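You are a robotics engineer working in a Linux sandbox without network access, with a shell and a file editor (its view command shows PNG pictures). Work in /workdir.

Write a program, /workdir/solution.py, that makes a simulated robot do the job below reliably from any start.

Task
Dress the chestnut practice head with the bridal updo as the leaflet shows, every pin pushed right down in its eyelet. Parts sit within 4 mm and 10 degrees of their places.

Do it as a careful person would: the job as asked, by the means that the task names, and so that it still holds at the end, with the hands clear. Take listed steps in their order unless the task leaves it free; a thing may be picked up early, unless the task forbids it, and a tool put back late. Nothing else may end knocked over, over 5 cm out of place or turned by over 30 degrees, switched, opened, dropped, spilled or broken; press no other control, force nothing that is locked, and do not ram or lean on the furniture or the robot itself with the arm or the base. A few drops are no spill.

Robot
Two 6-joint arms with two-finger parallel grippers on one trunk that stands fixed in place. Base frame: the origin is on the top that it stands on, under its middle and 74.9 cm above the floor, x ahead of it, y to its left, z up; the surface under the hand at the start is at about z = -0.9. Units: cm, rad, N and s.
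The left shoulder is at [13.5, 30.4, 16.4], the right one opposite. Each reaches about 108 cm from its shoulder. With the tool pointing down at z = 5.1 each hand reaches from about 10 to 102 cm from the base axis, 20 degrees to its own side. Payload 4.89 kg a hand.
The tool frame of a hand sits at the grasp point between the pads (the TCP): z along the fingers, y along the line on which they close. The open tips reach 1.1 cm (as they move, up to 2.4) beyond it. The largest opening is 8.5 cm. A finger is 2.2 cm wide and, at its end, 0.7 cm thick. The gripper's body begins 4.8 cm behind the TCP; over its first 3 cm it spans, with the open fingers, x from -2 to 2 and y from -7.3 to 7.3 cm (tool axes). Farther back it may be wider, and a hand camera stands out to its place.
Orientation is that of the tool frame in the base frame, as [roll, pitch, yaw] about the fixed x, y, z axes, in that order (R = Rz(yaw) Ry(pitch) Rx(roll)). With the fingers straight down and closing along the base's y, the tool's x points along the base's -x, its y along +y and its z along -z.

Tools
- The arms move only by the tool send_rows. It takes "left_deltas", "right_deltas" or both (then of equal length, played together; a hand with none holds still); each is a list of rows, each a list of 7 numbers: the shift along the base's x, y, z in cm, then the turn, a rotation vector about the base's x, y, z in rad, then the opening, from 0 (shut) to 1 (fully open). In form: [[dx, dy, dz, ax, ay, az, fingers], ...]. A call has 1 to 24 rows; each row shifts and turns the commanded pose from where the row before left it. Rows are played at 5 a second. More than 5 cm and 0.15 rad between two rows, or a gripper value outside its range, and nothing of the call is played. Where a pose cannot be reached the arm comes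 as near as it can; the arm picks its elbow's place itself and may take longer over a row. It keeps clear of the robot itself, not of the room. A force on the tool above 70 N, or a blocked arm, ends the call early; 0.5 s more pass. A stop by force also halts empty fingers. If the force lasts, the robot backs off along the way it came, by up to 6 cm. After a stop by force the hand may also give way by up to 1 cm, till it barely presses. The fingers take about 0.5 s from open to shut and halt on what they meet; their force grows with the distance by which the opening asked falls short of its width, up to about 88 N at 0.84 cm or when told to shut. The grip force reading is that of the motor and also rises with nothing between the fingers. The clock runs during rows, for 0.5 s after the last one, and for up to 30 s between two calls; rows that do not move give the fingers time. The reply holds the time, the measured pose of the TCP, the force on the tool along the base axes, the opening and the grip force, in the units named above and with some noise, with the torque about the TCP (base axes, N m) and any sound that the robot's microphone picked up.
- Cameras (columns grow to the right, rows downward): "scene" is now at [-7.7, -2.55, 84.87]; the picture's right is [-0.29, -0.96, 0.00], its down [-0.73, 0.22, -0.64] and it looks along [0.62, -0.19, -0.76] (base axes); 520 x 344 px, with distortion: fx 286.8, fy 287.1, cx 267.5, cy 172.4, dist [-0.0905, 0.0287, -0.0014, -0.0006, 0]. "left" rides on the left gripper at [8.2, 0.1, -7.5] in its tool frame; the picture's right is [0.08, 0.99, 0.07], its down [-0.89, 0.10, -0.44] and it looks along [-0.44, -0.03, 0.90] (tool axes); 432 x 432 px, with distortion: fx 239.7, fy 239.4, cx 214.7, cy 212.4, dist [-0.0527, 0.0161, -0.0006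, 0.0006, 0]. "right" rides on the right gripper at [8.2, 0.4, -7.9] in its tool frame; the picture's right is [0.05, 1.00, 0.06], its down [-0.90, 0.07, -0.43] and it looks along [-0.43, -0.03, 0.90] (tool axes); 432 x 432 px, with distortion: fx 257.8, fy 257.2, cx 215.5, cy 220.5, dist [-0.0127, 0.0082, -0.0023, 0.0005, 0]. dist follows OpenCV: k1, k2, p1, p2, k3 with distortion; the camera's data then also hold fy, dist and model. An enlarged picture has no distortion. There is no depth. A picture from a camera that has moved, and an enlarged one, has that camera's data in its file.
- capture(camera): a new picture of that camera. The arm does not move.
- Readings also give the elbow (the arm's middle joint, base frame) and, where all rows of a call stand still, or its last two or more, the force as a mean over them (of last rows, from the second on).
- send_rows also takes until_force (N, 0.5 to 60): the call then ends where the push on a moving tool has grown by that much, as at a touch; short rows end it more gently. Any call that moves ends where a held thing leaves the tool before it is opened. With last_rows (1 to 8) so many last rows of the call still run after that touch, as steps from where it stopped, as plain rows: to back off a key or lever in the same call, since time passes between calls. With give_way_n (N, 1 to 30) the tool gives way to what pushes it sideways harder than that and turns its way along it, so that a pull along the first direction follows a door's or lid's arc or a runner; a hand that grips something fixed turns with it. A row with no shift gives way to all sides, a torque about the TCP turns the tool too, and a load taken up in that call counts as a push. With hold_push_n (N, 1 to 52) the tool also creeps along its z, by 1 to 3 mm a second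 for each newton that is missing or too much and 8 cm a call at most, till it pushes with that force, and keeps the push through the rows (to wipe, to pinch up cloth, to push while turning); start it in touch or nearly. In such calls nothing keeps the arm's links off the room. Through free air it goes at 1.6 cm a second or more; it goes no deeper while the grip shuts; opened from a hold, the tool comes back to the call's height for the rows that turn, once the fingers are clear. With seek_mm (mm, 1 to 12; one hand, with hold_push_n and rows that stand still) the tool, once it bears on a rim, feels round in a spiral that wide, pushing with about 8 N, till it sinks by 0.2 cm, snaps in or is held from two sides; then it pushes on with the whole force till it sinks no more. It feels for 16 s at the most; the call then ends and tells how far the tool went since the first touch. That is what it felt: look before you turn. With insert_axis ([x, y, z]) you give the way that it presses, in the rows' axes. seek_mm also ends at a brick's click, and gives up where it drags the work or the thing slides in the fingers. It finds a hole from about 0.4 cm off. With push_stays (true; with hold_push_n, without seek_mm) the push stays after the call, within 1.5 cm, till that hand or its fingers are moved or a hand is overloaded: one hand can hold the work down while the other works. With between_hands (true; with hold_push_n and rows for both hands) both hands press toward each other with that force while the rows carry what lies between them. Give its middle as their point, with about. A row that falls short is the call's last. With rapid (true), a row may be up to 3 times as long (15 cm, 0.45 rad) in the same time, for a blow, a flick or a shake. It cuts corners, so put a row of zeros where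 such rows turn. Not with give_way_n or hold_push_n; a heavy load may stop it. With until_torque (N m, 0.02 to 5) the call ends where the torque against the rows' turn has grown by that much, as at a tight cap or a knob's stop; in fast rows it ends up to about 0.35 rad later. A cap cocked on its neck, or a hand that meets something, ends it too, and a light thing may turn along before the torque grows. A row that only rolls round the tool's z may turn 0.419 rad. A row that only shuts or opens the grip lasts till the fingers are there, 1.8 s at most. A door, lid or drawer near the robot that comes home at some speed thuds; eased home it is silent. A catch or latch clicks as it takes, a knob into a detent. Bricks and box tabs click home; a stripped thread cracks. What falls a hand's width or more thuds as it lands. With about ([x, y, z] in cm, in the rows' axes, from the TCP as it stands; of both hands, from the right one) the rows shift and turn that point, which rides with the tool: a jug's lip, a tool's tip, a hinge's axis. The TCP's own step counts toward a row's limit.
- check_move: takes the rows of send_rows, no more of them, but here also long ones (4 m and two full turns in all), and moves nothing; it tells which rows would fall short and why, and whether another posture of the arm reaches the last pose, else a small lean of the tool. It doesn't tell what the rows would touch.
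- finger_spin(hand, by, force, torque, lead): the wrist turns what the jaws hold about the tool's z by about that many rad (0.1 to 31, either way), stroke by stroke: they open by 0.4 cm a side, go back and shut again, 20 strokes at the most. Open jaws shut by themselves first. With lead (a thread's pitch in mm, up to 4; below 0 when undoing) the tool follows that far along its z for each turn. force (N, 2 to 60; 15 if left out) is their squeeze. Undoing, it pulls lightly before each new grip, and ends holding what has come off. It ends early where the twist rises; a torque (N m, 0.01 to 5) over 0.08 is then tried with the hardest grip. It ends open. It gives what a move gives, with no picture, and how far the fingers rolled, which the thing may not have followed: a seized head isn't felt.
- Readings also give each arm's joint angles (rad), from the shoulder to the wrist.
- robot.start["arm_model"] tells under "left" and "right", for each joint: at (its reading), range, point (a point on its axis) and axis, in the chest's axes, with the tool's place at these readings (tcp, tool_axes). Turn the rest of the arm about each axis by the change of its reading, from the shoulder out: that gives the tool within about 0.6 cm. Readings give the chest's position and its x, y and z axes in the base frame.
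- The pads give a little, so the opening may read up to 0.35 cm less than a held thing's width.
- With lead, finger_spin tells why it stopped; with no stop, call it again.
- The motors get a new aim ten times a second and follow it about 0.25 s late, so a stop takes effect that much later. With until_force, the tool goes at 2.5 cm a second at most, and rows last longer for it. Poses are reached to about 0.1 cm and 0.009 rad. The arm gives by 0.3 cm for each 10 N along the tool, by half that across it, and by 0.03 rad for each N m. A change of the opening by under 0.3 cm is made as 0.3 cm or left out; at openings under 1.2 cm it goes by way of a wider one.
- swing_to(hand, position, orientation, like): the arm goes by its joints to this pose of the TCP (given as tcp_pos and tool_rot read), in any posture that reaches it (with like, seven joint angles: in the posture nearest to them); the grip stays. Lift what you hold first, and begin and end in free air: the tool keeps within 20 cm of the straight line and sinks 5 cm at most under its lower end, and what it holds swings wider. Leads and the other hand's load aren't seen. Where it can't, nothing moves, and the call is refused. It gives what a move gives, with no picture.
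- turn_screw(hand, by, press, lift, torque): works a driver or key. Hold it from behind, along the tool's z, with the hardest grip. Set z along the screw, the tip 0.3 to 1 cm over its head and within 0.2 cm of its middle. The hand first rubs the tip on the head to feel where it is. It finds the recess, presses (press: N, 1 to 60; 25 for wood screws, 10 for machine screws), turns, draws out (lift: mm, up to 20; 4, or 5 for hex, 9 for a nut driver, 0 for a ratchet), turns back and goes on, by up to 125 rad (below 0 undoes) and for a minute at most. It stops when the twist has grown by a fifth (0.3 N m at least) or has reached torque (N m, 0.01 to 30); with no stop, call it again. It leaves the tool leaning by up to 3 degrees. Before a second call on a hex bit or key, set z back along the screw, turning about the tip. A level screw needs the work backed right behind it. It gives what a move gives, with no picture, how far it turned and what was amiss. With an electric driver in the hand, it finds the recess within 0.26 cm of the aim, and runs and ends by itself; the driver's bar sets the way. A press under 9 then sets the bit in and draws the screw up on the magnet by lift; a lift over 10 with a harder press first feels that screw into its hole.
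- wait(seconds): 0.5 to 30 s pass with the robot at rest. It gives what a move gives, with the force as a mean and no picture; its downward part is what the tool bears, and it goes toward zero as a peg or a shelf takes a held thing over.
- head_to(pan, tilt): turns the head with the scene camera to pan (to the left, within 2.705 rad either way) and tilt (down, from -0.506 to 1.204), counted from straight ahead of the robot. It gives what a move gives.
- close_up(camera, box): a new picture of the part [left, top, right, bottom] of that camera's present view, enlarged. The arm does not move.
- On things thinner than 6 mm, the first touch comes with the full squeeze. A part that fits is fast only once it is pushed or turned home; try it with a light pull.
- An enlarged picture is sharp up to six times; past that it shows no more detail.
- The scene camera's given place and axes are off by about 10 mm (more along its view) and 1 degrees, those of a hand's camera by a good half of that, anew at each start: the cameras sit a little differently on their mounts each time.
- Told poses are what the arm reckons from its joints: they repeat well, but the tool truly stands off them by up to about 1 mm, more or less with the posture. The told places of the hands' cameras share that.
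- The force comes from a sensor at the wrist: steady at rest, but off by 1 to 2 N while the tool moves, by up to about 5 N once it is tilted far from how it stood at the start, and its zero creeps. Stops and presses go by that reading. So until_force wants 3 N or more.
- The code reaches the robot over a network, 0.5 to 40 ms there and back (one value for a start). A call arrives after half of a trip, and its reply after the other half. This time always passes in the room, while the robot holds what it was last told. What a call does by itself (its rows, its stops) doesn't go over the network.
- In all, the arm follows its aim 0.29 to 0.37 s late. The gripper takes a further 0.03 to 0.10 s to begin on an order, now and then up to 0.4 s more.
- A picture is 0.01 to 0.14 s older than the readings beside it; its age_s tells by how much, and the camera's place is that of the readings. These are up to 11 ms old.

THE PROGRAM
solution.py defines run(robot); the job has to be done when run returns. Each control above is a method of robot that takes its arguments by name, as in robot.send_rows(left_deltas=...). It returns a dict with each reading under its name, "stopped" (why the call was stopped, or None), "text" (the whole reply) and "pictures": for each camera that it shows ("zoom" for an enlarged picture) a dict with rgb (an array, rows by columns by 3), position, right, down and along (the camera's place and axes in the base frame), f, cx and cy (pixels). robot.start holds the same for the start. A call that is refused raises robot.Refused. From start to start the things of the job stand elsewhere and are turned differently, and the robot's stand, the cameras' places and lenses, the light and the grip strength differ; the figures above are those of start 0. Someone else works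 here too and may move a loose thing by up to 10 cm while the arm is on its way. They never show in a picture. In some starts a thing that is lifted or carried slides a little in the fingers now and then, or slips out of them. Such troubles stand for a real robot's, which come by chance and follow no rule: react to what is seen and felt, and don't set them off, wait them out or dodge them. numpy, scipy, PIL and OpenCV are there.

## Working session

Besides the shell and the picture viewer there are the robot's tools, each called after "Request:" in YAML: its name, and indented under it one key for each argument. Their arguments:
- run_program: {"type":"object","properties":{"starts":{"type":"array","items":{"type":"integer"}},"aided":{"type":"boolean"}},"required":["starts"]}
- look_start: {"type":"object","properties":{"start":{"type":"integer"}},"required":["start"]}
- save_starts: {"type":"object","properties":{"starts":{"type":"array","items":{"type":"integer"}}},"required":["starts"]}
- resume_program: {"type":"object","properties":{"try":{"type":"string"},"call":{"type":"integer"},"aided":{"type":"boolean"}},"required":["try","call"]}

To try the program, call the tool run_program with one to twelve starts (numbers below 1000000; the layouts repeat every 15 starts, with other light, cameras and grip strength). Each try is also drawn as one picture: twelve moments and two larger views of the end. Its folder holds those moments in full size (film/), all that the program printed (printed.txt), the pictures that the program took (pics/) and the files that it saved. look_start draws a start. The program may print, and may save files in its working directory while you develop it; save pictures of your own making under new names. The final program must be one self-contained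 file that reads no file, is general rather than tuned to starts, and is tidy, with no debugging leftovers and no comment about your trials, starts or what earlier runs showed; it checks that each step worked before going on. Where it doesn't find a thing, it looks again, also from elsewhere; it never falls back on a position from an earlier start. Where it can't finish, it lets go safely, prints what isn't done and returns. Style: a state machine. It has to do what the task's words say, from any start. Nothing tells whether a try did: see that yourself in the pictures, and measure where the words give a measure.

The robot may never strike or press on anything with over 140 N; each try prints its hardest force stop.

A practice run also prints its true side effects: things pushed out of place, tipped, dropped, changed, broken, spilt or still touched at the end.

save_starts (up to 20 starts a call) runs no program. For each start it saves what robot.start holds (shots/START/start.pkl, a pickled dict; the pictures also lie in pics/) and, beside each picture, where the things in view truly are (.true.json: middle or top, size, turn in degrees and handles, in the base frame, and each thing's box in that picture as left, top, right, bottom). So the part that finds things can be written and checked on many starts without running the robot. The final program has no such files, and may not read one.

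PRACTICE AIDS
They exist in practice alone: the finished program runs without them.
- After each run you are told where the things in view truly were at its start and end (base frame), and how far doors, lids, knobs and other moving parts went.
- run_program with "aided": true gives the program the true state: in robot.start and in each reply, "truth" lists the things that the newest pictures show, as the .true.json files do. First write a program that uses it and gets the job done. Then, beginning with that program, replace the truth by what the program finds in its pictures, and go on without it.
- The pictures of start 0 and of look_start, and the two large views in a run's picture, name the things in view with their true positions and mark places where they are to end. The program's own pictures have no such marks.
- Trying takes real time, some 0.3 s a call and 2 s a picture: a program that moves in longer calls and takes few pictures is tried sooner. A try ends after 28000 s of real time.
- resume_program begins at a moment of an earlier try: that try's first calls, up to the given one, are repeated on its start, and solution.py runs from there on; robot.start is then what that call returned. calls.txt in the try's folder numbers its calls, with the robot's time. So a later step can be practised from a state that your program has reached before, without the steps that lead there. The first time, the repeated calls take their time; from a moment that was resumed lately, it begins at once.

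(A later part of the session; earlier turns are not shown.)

```bash
cd /workdir && cat src/a_core.py src/b_cam.py
```

```text
"""Dresses the practice head with the bridal updo.

Units are cm, rad and N; all places are in the robot's base frame unless a name says otherwise.
"""
import itertools

import cv2
import numpy as np
from scipy import ndimage, optimize
from scipy.spatial.transform import Rotation

HANDS = ("left", "right")
UP = np.array([0.0, 0.0, 1.0])
TOOL_DOWN = np.diag([-1.0, 1.0, -1.0])
MAX_OPENING = 8.5
FINGER_HALF_WIDTH = 1.1
FINGER_PROFILE = ((0, 0.7), (0.6, 1.1), (1.1, 1.35), (1.8, 1.35), (2.6, 1.35), (3.4, 1.35))
EYELET_RADIUS = 0.47


class Setback(Exception):
    """A step did not work out; the state machine decides how to go on."""


class Mislaid(Setback):
    """A thing is not where it was thought to be."""


# ---------------------------------------------------------------- small geometry

def unit(v):
    v = np.asarray(v, float)
    return v / np.maximum(norm(v), 1e-12)[..., None]


def norm(v):
    return np.sqrt(dot(v, v))


def dot(a, b):
    return np.einsum("...i,...i->...", a, b)


def turn(axis, angle):
    """Rotation matrices about an axis, one for each angle."""
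    return Rotation.from_rotvec(unit(axis) * np.asarray(angle, float)[..., None]).as_matrix()


def heading(angle):
    """Level unit vectors at these angles from the base's x."""
    angle = np.asarray(angle, float)
    return np.stack([np.cos(angle), np.sin(angle), np.zeros_like(angle)], -1)


def bearing(v):
    return np.arctan2(v[..., 1], v[..., 0])


def wrap(angle, period=2 * np.pi):
    return (angle + period / 2) % period - period / 2


def angle_between(a, b):
    return np.arccos(np.clip(dot(unit(a), unit(b)), -1, 1))


def across(axis):
    """Two unit vectors square to an axis and to each other; the first is level."""
    first = np.cross(UP, axis) if abs(axis[2]) < 0.999 else np.cross([0, 1.0, 0], axis)
    return unit(first), unit(np.cross(axis, first))


def frame_along(axis):
    """Axes whose z is the given one and whose y is level."""
    level, third = across(axis)
    return np.stack([-third, level, axis], 1)


def upright(axes):
    """The axes after the least turn that makes their z point up."""
    return turn(np.cross(axes[:, 2], UP), angle_between(axes[:, 2], UP)) @ axes


def turn_between(first, second):
    return Rotation.from_matrix(second @ first.T).as_rotvec()


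def grid(*ranges):
    """All combinations of the values, as one flat array for each range."""
    return [g.ravel() for g in np.meshgrid(*ranges, indexing="ij")]


def other(hand):
    return HANDS[1 - HANDS.index(hand)]


# ---------------------------------------------------------------- obstacles

class Box:
    def __init__(self, centre, axes, size):
        self.centre, self.axes = np.asarray(centre, float), np.asarray(axes, float)
        self.half = np.asarray(size, float) / 2
        self.reach = norm(self.half)

    def distance(self, points):
        out = np.abs((points - self.centre) @ self.axes) - self.half
        return norm(np.maximum(out, 0)) + np.minimum(out.max(-1), 0)

    def corners(self):
        return self.centre + (np.array(list(itertools.product((-1, 1), repeat=3))) * self.half) @ self.axes.T


class Cylinder:
    def __init__(self, start, end, radius, rounding=0.0):
        start, end = np.asarray(start, float), np.asarray(end, float)
        self.centre, self.axis, self.half = (start + end) / 2, unit(end - start), norm(end - start) / 2
        self.radius, self.rounding = radius, rounding
        self.reach = np.hypot(self.half, radius)

    def distance(self, points):
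        offset = points - self.centre
        along = offset @ self.axis
        side = np.sqrt(np.maximum(dot(offset, offset) - along ** 2, 0)) - self.radius + self.rounding
        end = np.abs(along) - self.half + self.rounding
        return (np.hypot(np.maximum(side, 0), np.maximum(end, 0))
                + np.minimum(np.maximum(side, end), 0) - self.rounding)


class Turned:
    """A solid of revolution; `section` tells the distance from it in a plane through its axis."""

    def __init__(self, section, centre, axis):
        self.section, self.centre, self.axis, self.reach = section, centre, axis, section.reach

    def distance(self, points):
        offset = points - self.centre
        along = offset @ self.axis
        return self.section.distance(np.sqrt(np.maximum(dot(offset, offset) - along ** 2, 0)), along)


class Section:
    """A table of distances from a polygon of (height, radius) corners."""
    STEP = 0.04

    def __init__(self, corners):
        self.reach = norm(corners).max()
        self.low = np.array([corners[:, 0].min() - 11, 0])
        size = ((corners.max(0) + 11 - self.low) / self.STEP).astype(int)
        inside = np.zeros(size[::-1], np.uint8)
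        cv2.fillPoly(inside, [np.round((corners - self.low) / self.STEP).astype(np.int32)], 1)
        outer, inner = (cv2.distanceTransform(mask, cv2.DIST_L2, 0) for mask in (1 - inside, inside))
        self.table = (outer - inner) * self.STEP

    def distance(self, radii, heights):
        return sample(self.table, (np.stack([heights, radii], -1) - self.low) / self.STEP)


class Balls:
    def __init__(self, centres, radii):
        self.centres, self.radii = centres, radii
        self.centre = centres.mean(0)
        self.reach = (norm(centres - self.centre) + radii).max()

    def distance(self, points):
        squares = dot(points, points)[:, None] - 2 * points @ self.centres.T + dot(self.centres, self.centres)
        return (np.sqrt(np.maximum(squares, 0)) - self.radii).min(1)


def clearance(centres, radii, obstacles, enough=4.0):
    """The least gap between each set of balls (sets by balls by 3) and the obstacles, up to `enough`."""
    flat = centres.reshape(-1, 3)
    flat_radii = np.tile(radii, len(centres))
    squares = dot(flat, flat)
    gaps = np.full(len(flat), enough)
    low, high = (f(np.ascontiguousarray(flat.T), 1, initial=edge) for f, edge in ((np.min, 1e3), (np.max, -1e3)))
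    for thing in obstacles:
        if norm(np.clip(thing.centre, low, high) - thing.centre) > thing.reach + enough + radii.max():
            continue
        near = np.flatnonzero(squares - 2 * flat @ thing.centre + thing.centre @ thing.centre
                              < (thing.reach + enough + flat_radii) ** 2)
        if len(near):
            gaps[near] = np.minimum(gaps[near], thing.distance(flat[near]) - flat_radii[near])
    return gaps.reshape(len(centres), len(radii)).min(1)


# ---------------------------------------------------------------- the arm's shape and joints

def tip_reach(opening):
    """How far the fingertips stand beyond the TCP; the fingers swing on a linkage."""
    return np.sqrt(5.7 ** 2 - (opening / 2 - 0.6) ** 2) - 3.28


def finger_corners(opening, side, spare):
    """Points (tool frame) that span one finger, with some to spare."""
    return np.array([(x, side * (opening / 2 + y), tip_reach(opening) + spare - z)
                     for z, thick in FINGER_PROFILE + ((6.0, 2.4),) for y in (-spare, thick + spare)
                     for x in (-FINGER_HALF_WIDTH - spare, FINGER_HALF_WIDTH + spare)])


def hand_balls(opening, fine):
    """Balls (tool frame) that cover the gripper and its camera; `fine` traces the fingertips exactly."""
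    half, tip = opening / 2, tip_reach(opening)
    balls = []
    for side in (-1, 1):
        if fine:
            balls += [(x, side * (half + y), tip - z, 0.0) for x in np.linspace(-1.1, 1.1, 5)
                      for z, thick in FINGER_PROFILE for y in (0, thick)]
        else:
            balls += [(0, side * (half + y), tip - z, r) for y, z, r in ((0.4, 0.6, 1.35), (0.7, 2.4, 1.5))]
        knuckle, elbow = np.array([half + 2.4, tip - 5.1]), np.array([5.4 + 0.2 * half, -7.0 - 0.3 * half])
        joints = [(half + 0.8, tip - 4.4), (half + 0.8, tip - 5.8), *np.linspace(knuckle, elbow, 4)]
        balls += [(x, side * y, z, 1.05) for x in (-0.9, 0.9) for y, z in joints]
        balls += [(0, side * 3.2, -7.8, 2.6)]
    balls += [(0, 0, -7.4, 2.8), (0, 0, -10.4, 4.3), (0, 0, -13.0, 4.4)]
    balls += [(5.5, 0, -10.4, 2.2), (8.4, 0, -9.4, 3.0), (-4.2, 0, -10.2, 2.7)]
    balls = np.array(balls)
    return balls[:, :3], balls[:, 3]


class Linkage:
    """Closed-form kinematics of one arm, elbow up.

    A posture is (swing, shoulder, elbow, wrist pitch, wrist yaw, roll); all methods take many at once.
    """
    LOW = np.array([-1.7, -0.9, 0.2, -1.05, -1.25, -2.9])
    HIGH = np.array([1.7, 1.6, 2.62, 3.4, 1.25, 2.9])
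    WEIGHT = np.array([3.0, 3.0, 1.5, 1.0, 1.0, 0.7])

    def __init__(self, model, chest):
        points, axes = np.array(model["point"]) + chest, unit(model["axis"])
        side, tool_z = axes[1], np.array(model["tool_axes"][2])
        self.base = points[0]
        self.upper_side, self.fore_side, self.wrist_side = (points[[1, 3, 5]] - self.base) @ side
        self.upper = norm(np.cross(points[3] - points[1], side))
        self.fore = norm(np.cross(points[4] - points[3], side))
        self.wrist = (points[6] - points[5]) @ unit(np.cross(tool_z, side))
        self.tool = (np.array(model["tcp"]) + chest - points[5]) @ tool_z

    def solve(self, places, axes):
        """Postures for tool poses, and which of them exist within the joints' ranges."""
        tool_z = axes[..., 2]
        wrist = places - self.tool * tool_z - self.base
        swing = bearing(wrist) - np.arcsin(np.clip(self.wrist_side / norm(wrist[..., :2]), -1, 1))
        out, side = heading(swing), heading(swing + np.pi / 2)
        link = unit(np.cross(tool_z, side))
        end = wrist - self.wrist * link
        r, h = dot(end, out), end[..., 2]
        elbow = np.arccos(np.clip((r * r + h * h - self.upper ** 2 - self.fore ** 2)
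                                  / (2 * self.upper * self.fore), -1, 1))
        shoulder = np.arctan2(r, h) - np.arctan2(self.fore * np.sin(elbow), self.upper + self.fore * np.cos(elbow))
        pitch = shoulder + elbow - np.arctan2(-link[..., 2], dot(link, out))
        postures = np.stack([swing, shoulder, elbow, pitch, np.arcsin(np.clip(dot(tool_z, side), -1, 1)),
                             np.arctan2(dot(axes[..., 1], link), -dot(axes[..., 0], link))], -1)
        return postures, np.all((postures > self.LOW) & (postures < self.HIGH), -1)

    def _chain(self, postures):
        swing, shoulder, elbow, pitch, yaw, roll = np.moveaxis(postures, -1, 0)[..., None]
        out, side = heading(swing[..., 0]), heading(swing[..., 0] + np.pi / 2)
        bend = shoulder + elbow
        middle = self.base + self.upper * (np.sin(shoulder) * out + np.cos(shoulder) * UP)
        end = middle + self.fore * (np.sin(bend) * out + np.cos(bend) * UP)
        link = np.cos(bend - pitch) * out - np.sin(bend - pitch) * UP
        z = np.cos(yaw) * np.cross(side, link) + np.sin(yaw) * side
        x = -np.cos(roll) * link + np.sin(roll) * np.cross(link, z)
        wrist = end + self.wrist_side * side + self.wrist * link
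        return side, middle, end, link, wrist, np.stack([x, np.cross(z, x), z], -1)

    def pose(self, postures):
        *_, wrist, axes = self._chain(postures)
        return wrist + self.tool * axes[..., 2], axes

    def balls(self, postures):
        """Balls that cover the links, with a little to spare."""
        side, middle, end, link, wrist, axes = self._chain(postures)
        inward = np.sign(self.wrist_side) * side
        balls = [(self.base + (middle - self.base) * t + self.upper_side * side, 6.0)
                 for t in np.linspace(0.35, 0.85, 8)]
        balls += [(middle + d * inward, 6.8) for d in (0, 4, 8, 12, 16)]
        balls += [(middle + (end - middle) * t + self.fore_side * side, 5.8 if t < 0.2 else 4.9)
                  for t in np.linspace(0.08, 0.92, 12)]
        balls += [(end + d * inward, 5.0) for d in (-2.5, 1, 5, 9)]
        balls += [(wrist - d * link, 5.0) for d in (4, 7, 10, 13)]
        balls += [(wrist + d * axes[..., 2], 5.0) for d in (-3, 0, 4, 8)]
        return np.stack([b[0] for b in balls], -2), np.array([b[1] for b in balls])

    def folded(self, postures):
        """Whether the hand comes too near its own forearm."""
        side, middle, end, _, wrist, axes = self._chain(postures)
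        inward = np.sign(self.wrist_side) * side
        hand = np.array([(0, 0, -13, 4.4), (0, 5.1, -6.3, 2.3), (0, -5.1, -6.3, 2.3), (0, 4.6, -1, 1.3),
                         (0, -4.6, -1, 1.3), (8.7, 0, -8.6, 1.0)])
        points = wrist[:, None] + (hand[:, :3] + [0, 0, self.tool]) @ axes.transpose(0, 2, 1)
        near = np.zeros(len(postures), bool)
        for start, stop in ((middle, end), (end - 2.5 * inward, end + 9 * inward)):
            span, offset = (stop - start)[:, None], points - start[:, None]
            share = np.clip(dot(offset, span) / dot(span, span), 0, 1)
            near |= np.any(norm(offset - share[..., None] * span) < hand[:, 3] + 7.6, 1)
        return near


# ---------------------------------------------------------------- pictures

class Picture:
    """One picture with its camera. `fix` is the mount's error: a shift and a turn in the camera's axes."""

    def __init__(self, data, fix, palette=None):
        self.palette, self.maps = palette, {}
        self.rgb = np.ascontiguousarray(data["rgb"], dtype=np.uint8)
        self.told_place = np.array(data["position"], float)
        told = np.stack([data["right"], data["down"], data["along"]], 1)
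        self.told_axes = Rotation.from_matrix(told).as_matrix()
        self.focal = np.array([data["f"], data.get("fy", data["f"])], float)
        self.middle = np.array([data["cx"], data["cy"]], float)
        self.size = np.array(self.rgb.shape[1::-1])
        self.masked = np.pad(np.zeros(self.size[::-1] - 2, np.uint8), 1, constant_values=1)
        if data.get("dist") is not None:
            self.rgb = self._undistorted(np.array(data["dist"], float))
        self.correct(fix)

    def _undistorted(self, distortion):
        matrix = np.array([[self.focal[0], 0, self.middle[0]], [0, self.focal[1], self.middle[1]], [0, 0, 1]])
        maps = cv2.initUndistortRectifyMap(matrix, distortion, None, matrix, tuple(self.size.tolist()), cv2.CV_32FC1)
        return cv2.remap(self.rgb, *maps, cv2.INTER_LINEAR, borderMode=cv2.BORDER_REPLICATE)

    def correct(self, fix):
        self.place = self.told_place + self.told_axes @ fix[:3]
        self.axes = self.told_axes @ Rotation.from_rotvec(fix[3:]).as_matrix()

    def material(self, name):
        """For each pixel, how likely it shows this material, followed by its three colour values; NaN if masked."""
        if name not in self.maps:
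            self.maps[name] = self.palette.material(self.rgb, name)
            self.maps[name][self.masked > 0] = np.nan
        return self.maps[name]

    def mask(self, points):
        """Leaves out the part of the picture that the hull of these points covers."""
        points = points[self.depth(points) > 2]
        if len(points) > 2:
            cv2.fillConvexPoly(self.masked, cv2.convexHull(self.project(points).astype(np.int32)), 1)
            self.maps = {}

    def depth(self, points):
        return (points - self.place) @ self.axes[:, 2]

    def project(self, points):
        local = (points - self.place) @ self.axes
        return self.middle + self.focal * local[..., :2] / np.maximum(local[..., 2:], 0.1)

    def pixels_per_cm(self, point):
        return self.focal[0] / self.depth(point)

    def ray(self, pixels):
        flat = (np.asarray(pixels, float) - self.middle) / self.focal
        return unit(np.concatenate([flat, np.ones_like(flat[..., :1])], -1) @ self.axes.T)

    def on_plane(self, pixels, point, normal=UP):
        rays = self.ray(pixels)
        return self.place + rays * (((point - self.place) @ normal) / (rays @ normal))[..., None]

    def shows(self, points, border=0):
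        pixels = self.project(points)
        return np.all((pixels >= border) & (pixels <= self.size - 1 - border), -1) & (self.depth(points) > 1)


def sample(image, pixels):
    """Bilinear values of a float image at pixels (any shape by 2)."""
    flat = pixels.reshape(-1, 2).astype(np.float32)
    padded = np.concatenate([flat, np.zeros((-len(flat) % 256, 2), np.float32)]).reshape(-1, 256, 2)
    values = cv2.remap(image, padded, None, cv2.INTER_LINEAR, borderMode=cv2.BORDER_REPLICATE)
    return values.reshape((-1,) + image.shape[2:])[:len(flat)].reshape(pixels.shape[:-1] + image.shape[2:])


def meet(origins, rays):
    """The point nearest to several rays, and its greatest distance from one."""
    origins, rays = np.asarray(origins), np.asarray(rays)
    off_ray = np.eye(3) - rays[:, :, None] * rays[:, None, :]
    point = np.linalg.lstsq(off_ray.sum(0), np.einsum("nij,nj->i", off_ray, origins), rcond=None)[0]
    return point, norm(np.einsum("nij,nj->ni", off_ray, point - origins)).max()
```

```bash
cd /workdir && cat src/f_arm.py src/dbg.py src/dbg2.py
```

```text
# ---------------------------------------------------------------- one arm

def sights_round(elevations, count):
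    """Lines of sight from all round, looking down by the given angles."""
    bearings, elevations = grid(np.arange(count) * 2 * np.pi / count, elevations)
    return heading(bearings) * np.cos(elevations)[:, None] - UP * np.sin(elevations)[:, None]


class Arm:
    """Moves one arm round the obstacles and works its gripper and camera."""

    def __init__(self, robot, hand, surroundings):
        self.robot, self.hand, self.surroundings = robot, hand, surroundings
        self.linkage = Linkage(robot.start["arm_model"][hand], np.array(robot.start["chest position"]))
        self.partner = None
        self.load = np.zeros((0, 4))
        self.fix, self.palette = np.zeros(6), Palette()
        self.random = np.random.default_rng(0)
        self._read(robot.start)
        self.grip = min(self.opening, MAX_OPENING)
        self.lens = {k: v for k, v in robot.start["pictures"][hand].items() if k != "rgb"}
        first = Picture(robot.start["pictures"][hand], self.fix)
        self.picture_size = first.size
        self.mount_place = (first.place - self.place) @ self.axes
        self.mount_axes = self.axes.T @ first.axes

    def _read(self, reply):
        self.place = np.array(reply[self.hand + "_tcp_pos"], float)
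        self.axes = Rotation.from_euler("xyz", reply[self.hand + "_tool_rot"]).as_matrix()
        self.force = np.array(reply[self.hand + "_wrist_force"], float)
        self.opening = float(reply[self.hand + "_gripper_width"])
        self.posture = self.linkage.solve(self.place, self.axes)[0]
        self.stopped = reply["stopped"]
        self.settled = False

    # -- what is in the way

    def body(self, spare=1.8):
        """This arm as obstacles; with nothing to spare, the fingers are left out."""
        centres, radii = hand_balls(self.opening, False)
        kept = centres[:, 2] < (np.inf if spare else -1.5)
        links, link_radii = self.linkage.balls(self.posture)
        return [Balls(self.place + centres[kept] @ self.axes.T, radii[kept] + spare),
                Balls(links[:20], link_radii[:20] + spare), Balls(links[20:], link_radii[20:] + spare)]

    def fingers(self):
        """The fingers as obstacles to a view."""
        middles = [(0, side * (self.opening / 2 + 0.6), tip_reach(self.opening) - 3) for side in (-1, 1)]
        return [Box(self.place + self.axes @ middle, self.axes, (2 * FINGER_HALF_WIDTH, 1.2, 6)) for middle in middles]

    def gaps(self, postures, obstacles, opening=None):
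        """The arm's clearance in each posture: roughly with its load, or to the fingertips at a given opening."""
        if opening is None:
            centres, radii = hand_balls(self.opening, False)
            centres, radii, enough = np.vstack([centres, self.load[:, :3]]), np.r_[radii, self.load[:, 3]], 4.0
        else:
            centres, radii = hand_balls(opening, True)
            radii, enough = radii + 0.3 * (radii > 0), 1.2
        links, link_radii = self.linkage.balls(postures)
        gaps = clearance(links, link_radii + (0 if opening is None else 0.6), obstacles, enough)
        gaps[self.linkage.folded(postures)] = -9.0
        free = np.flatnonzero(gaps > -3)
        places, axes = self.linkage.pose(postures[free])
        hand = places[:, None] + centres @ axes.transpose(0, 2, 1)
        gaps[free] = np.minimum(gaps[free], clearance(hand, radii, obstacles, enough))
        return gaps

    def rate(self, places, axes, obstacles, opening=None):
        """Postures and clearances for tool poses; a pose out of reach has a clearance of minus infinity."""
        postures, reached = self.linkage.solve(places, axes)
        gaps = np.full(len(postures), -np.inf)
        gaps[reached] = self.gaps(postures[reached], obstacles, opening)
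        return postures, gaps

    def effort(self, postures):
        return norm((postures - self.posture) * Linkage.WEIGHT)

    # -- planning

    def _route(self, goal, margin=1.5):
        """Postures that lead from here to the goal, clear of everything."""
        obstacles = self.surroundings() + self.partner.body()
        ends = np.stack([self.posture, goal])
        end_gaps = self.gaps(ends, obstacles) - 0.15

        def free(a, b):
            steps = np.linspace(a, b, int(norm((b - a) * Linkage.WEIGHT) / 0.05) + 2)
            leeway = (end_gaps + 2.5 * norm((steps[:, None] - ends) * Linkage.WEIGHT)).min(1)
            return bool(np.all(self.gaps(steps, obstacles) >= np.minimum(margin, leeway)))

        if free(*ends):
            return list(ends)
        route = self._grow_trees(ends, free)
        route = [q for a, b in zip(route, route[1:]) for q in (a, (a + b) / 2)] + [goal]
        short, at = [route[0]], 0
        while at < len(route) - 1:
            at = next(k for k in range(len(route) - 1, at, -1) if k == at + 1 or free(route[at], route[k]))
            short.append(route[at])
        return short

    def _grow_trees(self, ends, free):
        """Grows a random tree of free postures from each end until the two join."""
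        trees = [[[ends[0]]], [[ends[1]]]]
        spread = np.array([0.25, 0.3, 0.4, 0.5, 0.4, 0.4])
        for step in range(1200):
            near, far = trees[step % 2], trees[1 - step % 2]
            aim = ends[0] + (ends[1] - ends[0]) * self.random.uniform(-0.1, 1.1) + self.random.normal(size=6) * spread
            aim = np.clip(aim - [0, 0.25, 0, 0, 0, 0], Linkage.LOW, Linkage.HIGH)
            branch = min(near, key=lambda b: norm((b[-1] - aim) * Linkage.WEIGHT))
            stride = self.random.uniform(0.15, 1.0) / norm((aim - branch[-1]) * Linkage.WEIGHT)
            new = branch[-1] + (aim - branch[-1]) * min(1.0, stride)
            if not free(branch[-1], new):
                continue
            near.append(branch + [new])
            facing = min(far, key=lambda b: norm((b[-1] - new) * Linkage.WEIGHT))
            if free(new, facing[-1]):
                route = near[-1] + facing[::-1]
                return route if step % 2 == 0 else route[::-1]
        raise Setback(f"the {self.hand} arm finds no free way")

    # -- moving

    def _play(self, rows, **options):
        for first in range(0, len(rows), 24):
            batch = [[float(v) for v in row] for row in rows[first:first + 24]]
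            reply = self.robot.send_rows(**{self.hand + "_deltas": batch}, **options)
            self._read(reply)
            if self.stopped:
                break
        return reply

    def _row(self, shift=(0, 0, 0), rotation=(0, 0, 0)):
        return [*shift, *rotation, np.clip(self.grip / MAX_OPENING, 0, 1)]

    def travel(self, goal):
        """Goes to a posture through free air; the other arm makes room if it has to."""
        if self.gaps(goal[None], self.partner.body())[0] < 1.5:
            self.partner.park()
        pace = 0.65 if len(self.load) else 0.9
        for _ in range(3):
            route = self._route(goal)
            dense = np.vstack([np.linspace(a, b, 200) for a, b in zip(route, route[1:])])
            places, axes = self.linkage.pose(dense)
            turns = Rotation.from_matrix(axes[1:] @ axes[:-1].transpose(0, 2, 1)).magnitude()
            spent = np.r_[0, np.cumsum(np.maximum(norm(np.diff(places, axis=0)) / 5, turns / 0.15))] / pace
            speeds = np.r_[0.4, np.ones(int(spent[-1]) + 1), 0.4]
            marks = np.r_[0, np.cumsum(speeds)] * spent[-1] / speeds.sum()
            places, axes = self.linkage.pose(np.stack([np.interp(marks, spent, q) for q in dense.T], 1))
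            turns = Rotation.from_matrix(axes[1:] @ axes[:-1].transpose(0, 2, 1)).as_rotvec()
            self._play([self._row(s, t) for s, t in zip(np.diff(places, axis=0), turns)])
            if self.stopped:
                raise Setback(f"the {self.hand} arm was stopped: {self.stopped}")
            if norm(self.place - places[-1]) < 1.0:
                return
        raise Setback(f"the {self.hand} arm fell short")

    def go_to(self, place, axes):
        self.travel(self.linkage.solve(place, axes)[0])

    def park(self):
        self.travel(np.array([0.9 * np.sign(self.linkage.base[1]), -0.1, 1.45, 1.35, 0, 0]))

    def slide(self, place, axes=None, step=0.5, until_force=5.0):
        """Goes straight to a pose, `step` cm a row. Returns whether it got there without meeting that force."""
        shift = place - self.place
        rotation = np.zeros(3) if axes is None else turn_between(self.axes, axes)
        count = int(max(norm(shift) / step, norm(rotation) / 0.06)) + 1
        self._play([self._row(shift / count, rotation / count)] * count, until_force=until_force)
        return not self.stopped

        self.grip = float(np.clip(opening, 0, MAX_OPENING))
        self._play([self._row()])

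    def grips(self):
        """Whether something keeps the fingers apart."""
        return self.opening > self.grip + 0.15

    # -- looking

    def camera_pose(self, place, axes):
        """Where the camera truly is when the tool is at this pose."""
        return (place + axes @ (self.mount_place + self.mount_axes @ self.fix[:3]),
                axes @ self.mount_axes @ Rotation.from_rotvec(self.fix[3:]).as_matrix())

    def viewpoints(self, target, sights, distances, aim=(0.0, -0.2)):
        """Free postures that see the target along the given lines of sight, at `aim` (tangents) in the picture.

        Returns the postures and, for each, the index of its line of sight.
        """
        index, rolls = grid(np.arange(len(sights)), np.arange(0, 2 * np.pi, np.pi / 9))
        eye, eye_axes = self.camera_pose(np.zeros(3), np.eye(3))
        line = eye_axes @ unit([*aim, 1.0])
        frames = np.array([np.stack([*across(s), s], 1) for s in sights])
        axes = frames[index] @ turn(UP, rolls) @ np.stack([*across(line), line])
        places = target - (sights * np.reshape(distances, (-1, 1)))[index] - axes @ eye
        postures, gaps = self.rate(places, axes, self.surroundings() + self.partner.body())
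        good = (gaps > 1.5) & (postures[:, 2] > 0.35)
        return postures[good], index[good]

    def look_from(self, eye, target):
        """Brings the camera as near as it can to this view."""
        sights = np.vstack([unit(target - eye), sights_round((0.85, 1.05, 1.25, 1.45), 16)])
        postures, index = self.viewpoints(target, sights, norm(target - eye), (0, -0.3))
        if not len(postures):
            raise Setback(f"the {self.hand} camera gets no view of the table")
        self.travel(postures[np.argmin(self.effort(postures) + 10 * angle_between(sights[index], sights[0]))])

    def best_view(self, points, blockers, elevations, distances, earlier=()):
        """The posture that best shows the points from another side than the earlier pictures, and its flaw."""
        target = points.mean(0)
        sights = np.tile(sights_round(elevations, 16), (len(distances), 1))
        distances = np.repeat(distances, len(sights) // len(distances))
        eyes = target - sights * distances[:, None]
        flaws = np.mean([ramp(in_sight(eyes, point, blockers), 0.45, -0.1) for point in points], 0)
        for picture in earlier:
            apart = norm(np.cross(sights, unit(target - picture.place)))
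            flaws = flaws + 0.8 * ramp(apart, 0.75, 0.2) ** 2
        keep = np.argsort(flaws + 1e-3 * norm(eyes - self.linkage.base))[:70]
        postures, index = self.viewpoints(target, sights[keep], distances[keep])
        if not len(postures):
            return None, np.inf
        best = np.argmin(self.effort(postures) + (20 * flaws + 0.1 * distances)[keep][index])
        return postures[best], flaws[keep][index[best]]

    def settle(self):
        """Lets the arm come fully to rest."""
        if not self.settled:
            self._play([self._row()] * 2)
            self.settled = True

    def mask_fingers(self, picture):
        for side in (-1, 1):
            picture.mask(self.place + finger_corners(self.opening, side, 0.1) @ self.axes.T)

    def enlarge(self, box):
        self.settle()
        reply = self.robot.close_up(camera=self.hand, box=[int(round(v)) for v in box])
        picture = Picture(reply["pictures"]["zoom"], self.fix, self.palette)
        self.mask_fingers(picture)
        self.partner.mask_fingers(picture)
        return picture

    def close_up(self, target, width):
        """An enlarged picture, about `width` cm wide at the target."""
        eye, eye_axes = self.camera_pose(self.place, self.axes)
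        local = (target - eye) @ eye_axes
        depth, lens, size = max(local[2], 1.0), self.lens, self.picture_size
        flat = local[:2] / depth
        k1, k2 = lens["dist"][:2] if lens.get("dist") is not None else (0, 0)
        pixel = lens["f"] * flat * (1 + k1 * (flat @ flat) + k2 * (flat @ flat) ** 2) + [lens["cx"], lens["cy"]]
        half = np.clip(width / 2 * lens["f"] / depth, size.min() / 12, size.min() / 2 - 1)
        pixel = np.clip(pixel, half, size - half)
        return self.enlarge([*(pixel - half), *(pixel + half)])

    def overview(self):
        """Two pictures that cover the part of the view that is free of the fingers."""
        width, side = self.picture_size[0], 0.6 * self.picture_size[1]
        return [self.enlarge([left, 0, left + side, side]) for left in (0, width - side)]

import pickle, time, os
class Spy:
    """debug wrapper: logs every call and reply"""
    def __init__(s, robot):
        s._r = robot; s.start = robot.start; s.Refused = robot.Refused; s.log = []; s.tag = ''; s.truth = robot.start.get('truth'); s.n=0; s.last=robot.start
        s._add('start', {}, robot.start)
    def _add(s, name, kw, rep):
        rec = dict(rep)
        rec['pictures'] = {c: dict(p, rgb=cv2.imencode('.jpg', np.ascontiguousarray(p['rgb'][:, :, ::-1]), [cv2.IMWRITE_JPEG_QUALITY, 97, cv2.IMWRITE_JPEG_SAMPLING_FACTOR, cv2.IMWRITE_JPEG_SAMPLING_FACTOR_444])[1].tobytes()) for c, p in rep.get('pictures', {}).items()}
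        with open('log%02d.pkl' % (s.n//100), 'ab') as f: pickle.dump((s.n, s.tag, name, kw, rec, time.time()), f)
        s.n+=1
    def __getattr__(s, name):
        fn = getattr(s._r, name)
        def call(**kw):
            rep = fn(**kw)
            s._add(name, kw, rep); s.last = rep
            if rep.get('truth'): s.truth = rep['truth']
            return rep
        return call

import sys, types, io, copyreg, traceback
cv2.setNumThreads(1)
_m = types.ModuleType('sol'); _m.__dict__.update(globals()); sys.modules['sol'] = _m
for _c in list(globals().values()):
    if isinstance(_c, type) and _c.__module__ == Job.__module__ and _c.__name__ in _m.__dict__ and _c.__module__ != 'x':
        try: _c.__module__ = 'sol' if _c is not Job else _c.__module__
        except TypeError: pass
Job.__module__ = 'sol'
_si = Section.__init__
def _sinit(s, c): s._c = c; _si(s, c)
Section.__init__ = _sinit; Section.__getstate__ = lambda s: {'c': s._c}; Section.__setstate__ = lambda s, d: _sinit(s, d['c'])
def _pget(s):
    d = dict(s.__dict__, maps={}); d['rgb'] = cv2.imencode('.jpg', s.rgb, [cv2.IMWRITE_JPEG_QUALITY, 97, cv2.IMWRITE_JPEG_SAMPLING_FACTOR, cv2.IMWRITE_JPEG_SAMPLING_FACTOR_444])[1]; d['masked'] = cv2.imencode('.png', s.masked)[1]; return d
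def _pset(s, d): s.__dict__.update(d, rgb=cv2.imdecode(d['rgb'], 1), masked=cv2.imdecode(d['masked'], 0))
Picture.__getstate__ = _pget; Picture.__setstate__ = _pset
class _P(pickle.Pickler):
    def persistent_id(s, o): return 'robot' if isinstance(o, Spy) else None
def load_state(fn, robot):
    u = pickle.Unpickler(open(fn, 'rb')); u.persistent_load = lambda k: robot; return u.load()
RESUME = None; STOP_AT = None
def hook(job, name): pass
def run(robot):
    np.set_printoptions(precision=2, suppress=True, linewidth=200)
    spy = Spy(robot); k = 0; os.makedirs('st', exist_ok=True)
    if RESUME: job, name, _ = load_state(RESUME, spy); state = getattr(job, name)
    else: job = Job(spy); state = job.find_head
    while state:
        name = state.__name__; spy.tag = '%d %s' % (k, name)
        job.hair = {a: h[::max(1, len(h) // 800)] for a, h in job.hair.items()}
        with open('states%02d.pkl' % (k // 40), 'ab') as f:
            b = io.BytesIO(); _P(b).dump((job, name, spy.n)); pickle.dump((k, name, spy.n, b.getvalue()), f)
        t0 = time.process_time(); n0 = spy.n
        state = hook(job, name) or job.step(state)
        p = job.part; s = ''
        if name == 'survey': s = f'scale {job.bench.scale:.3f} top {job.bench.top} dir {np.degrees(job.bench.direction):.1f} fittings {len(job.bench.fittings)}'
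        if name in ('inspect', 'lay_down') and p: s = f'{p.name} {p.centre} {p.axis}'
        if name == 'plan' and job.move: s = f'{job.arm.hand} direct={job.direct} cost {job.move.cost:.1f} slant {np.degrees(angle_between(job.move.take.hold.axes[:,2],-UP)):.0f}'
        if name == 'pick': s = f'w {job.arm.opening} of {job.move.take.hold.width:.2f}'
        if name == 'align' and job.hold and job.put:
            h = job.hold.carried(p.shape, job.arm); s = f'off {h.centre-job.seat.centre} axis {h.axis} short {(job.put.centre-job.seat.centre)[2]:.2f} shares {np.array([h.share([v], h.shape.pieces[:1] if isinstance(h.shape,Pin) else h.shape.pieces[1:]) for v in job.views])}'
        if name == 'check_hoop' and job.bench.worn: h = job.bench.worn[-1]; s = f'off {h.centre-job.seat.centre} turn {np.degrees(turn_between(job.seat.axes,h.axes))}'
        print(f'[{k}] {name} n={n0} t={spy.last.get("time_s")} cpu={time.process_time()-t0:.1f} {s}', flush=True); k += 1
        if STOP_AT and len(job.bench.worn) >= STOP_AT and name != 'finish': state = job.finish
def states(run):
    out = {}
    import glob
    for fn in sorted(glob.glob(run + '/states*.pkl')):
        with open(fn, 'rb') as f:
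            while True:
                try: k, name, n, b = pickle.load(f)
                except EOFError: break
                out[k] = (name, n, b)
    return out
def load_state(spec, robot):
    u = pickle.Unpickler(io.BytesIO(spec if isinstance(spec, bytes) else states(spec[0])[spec[1]][2])); u.persistent_load = lambda k: robot; return u.load()
```

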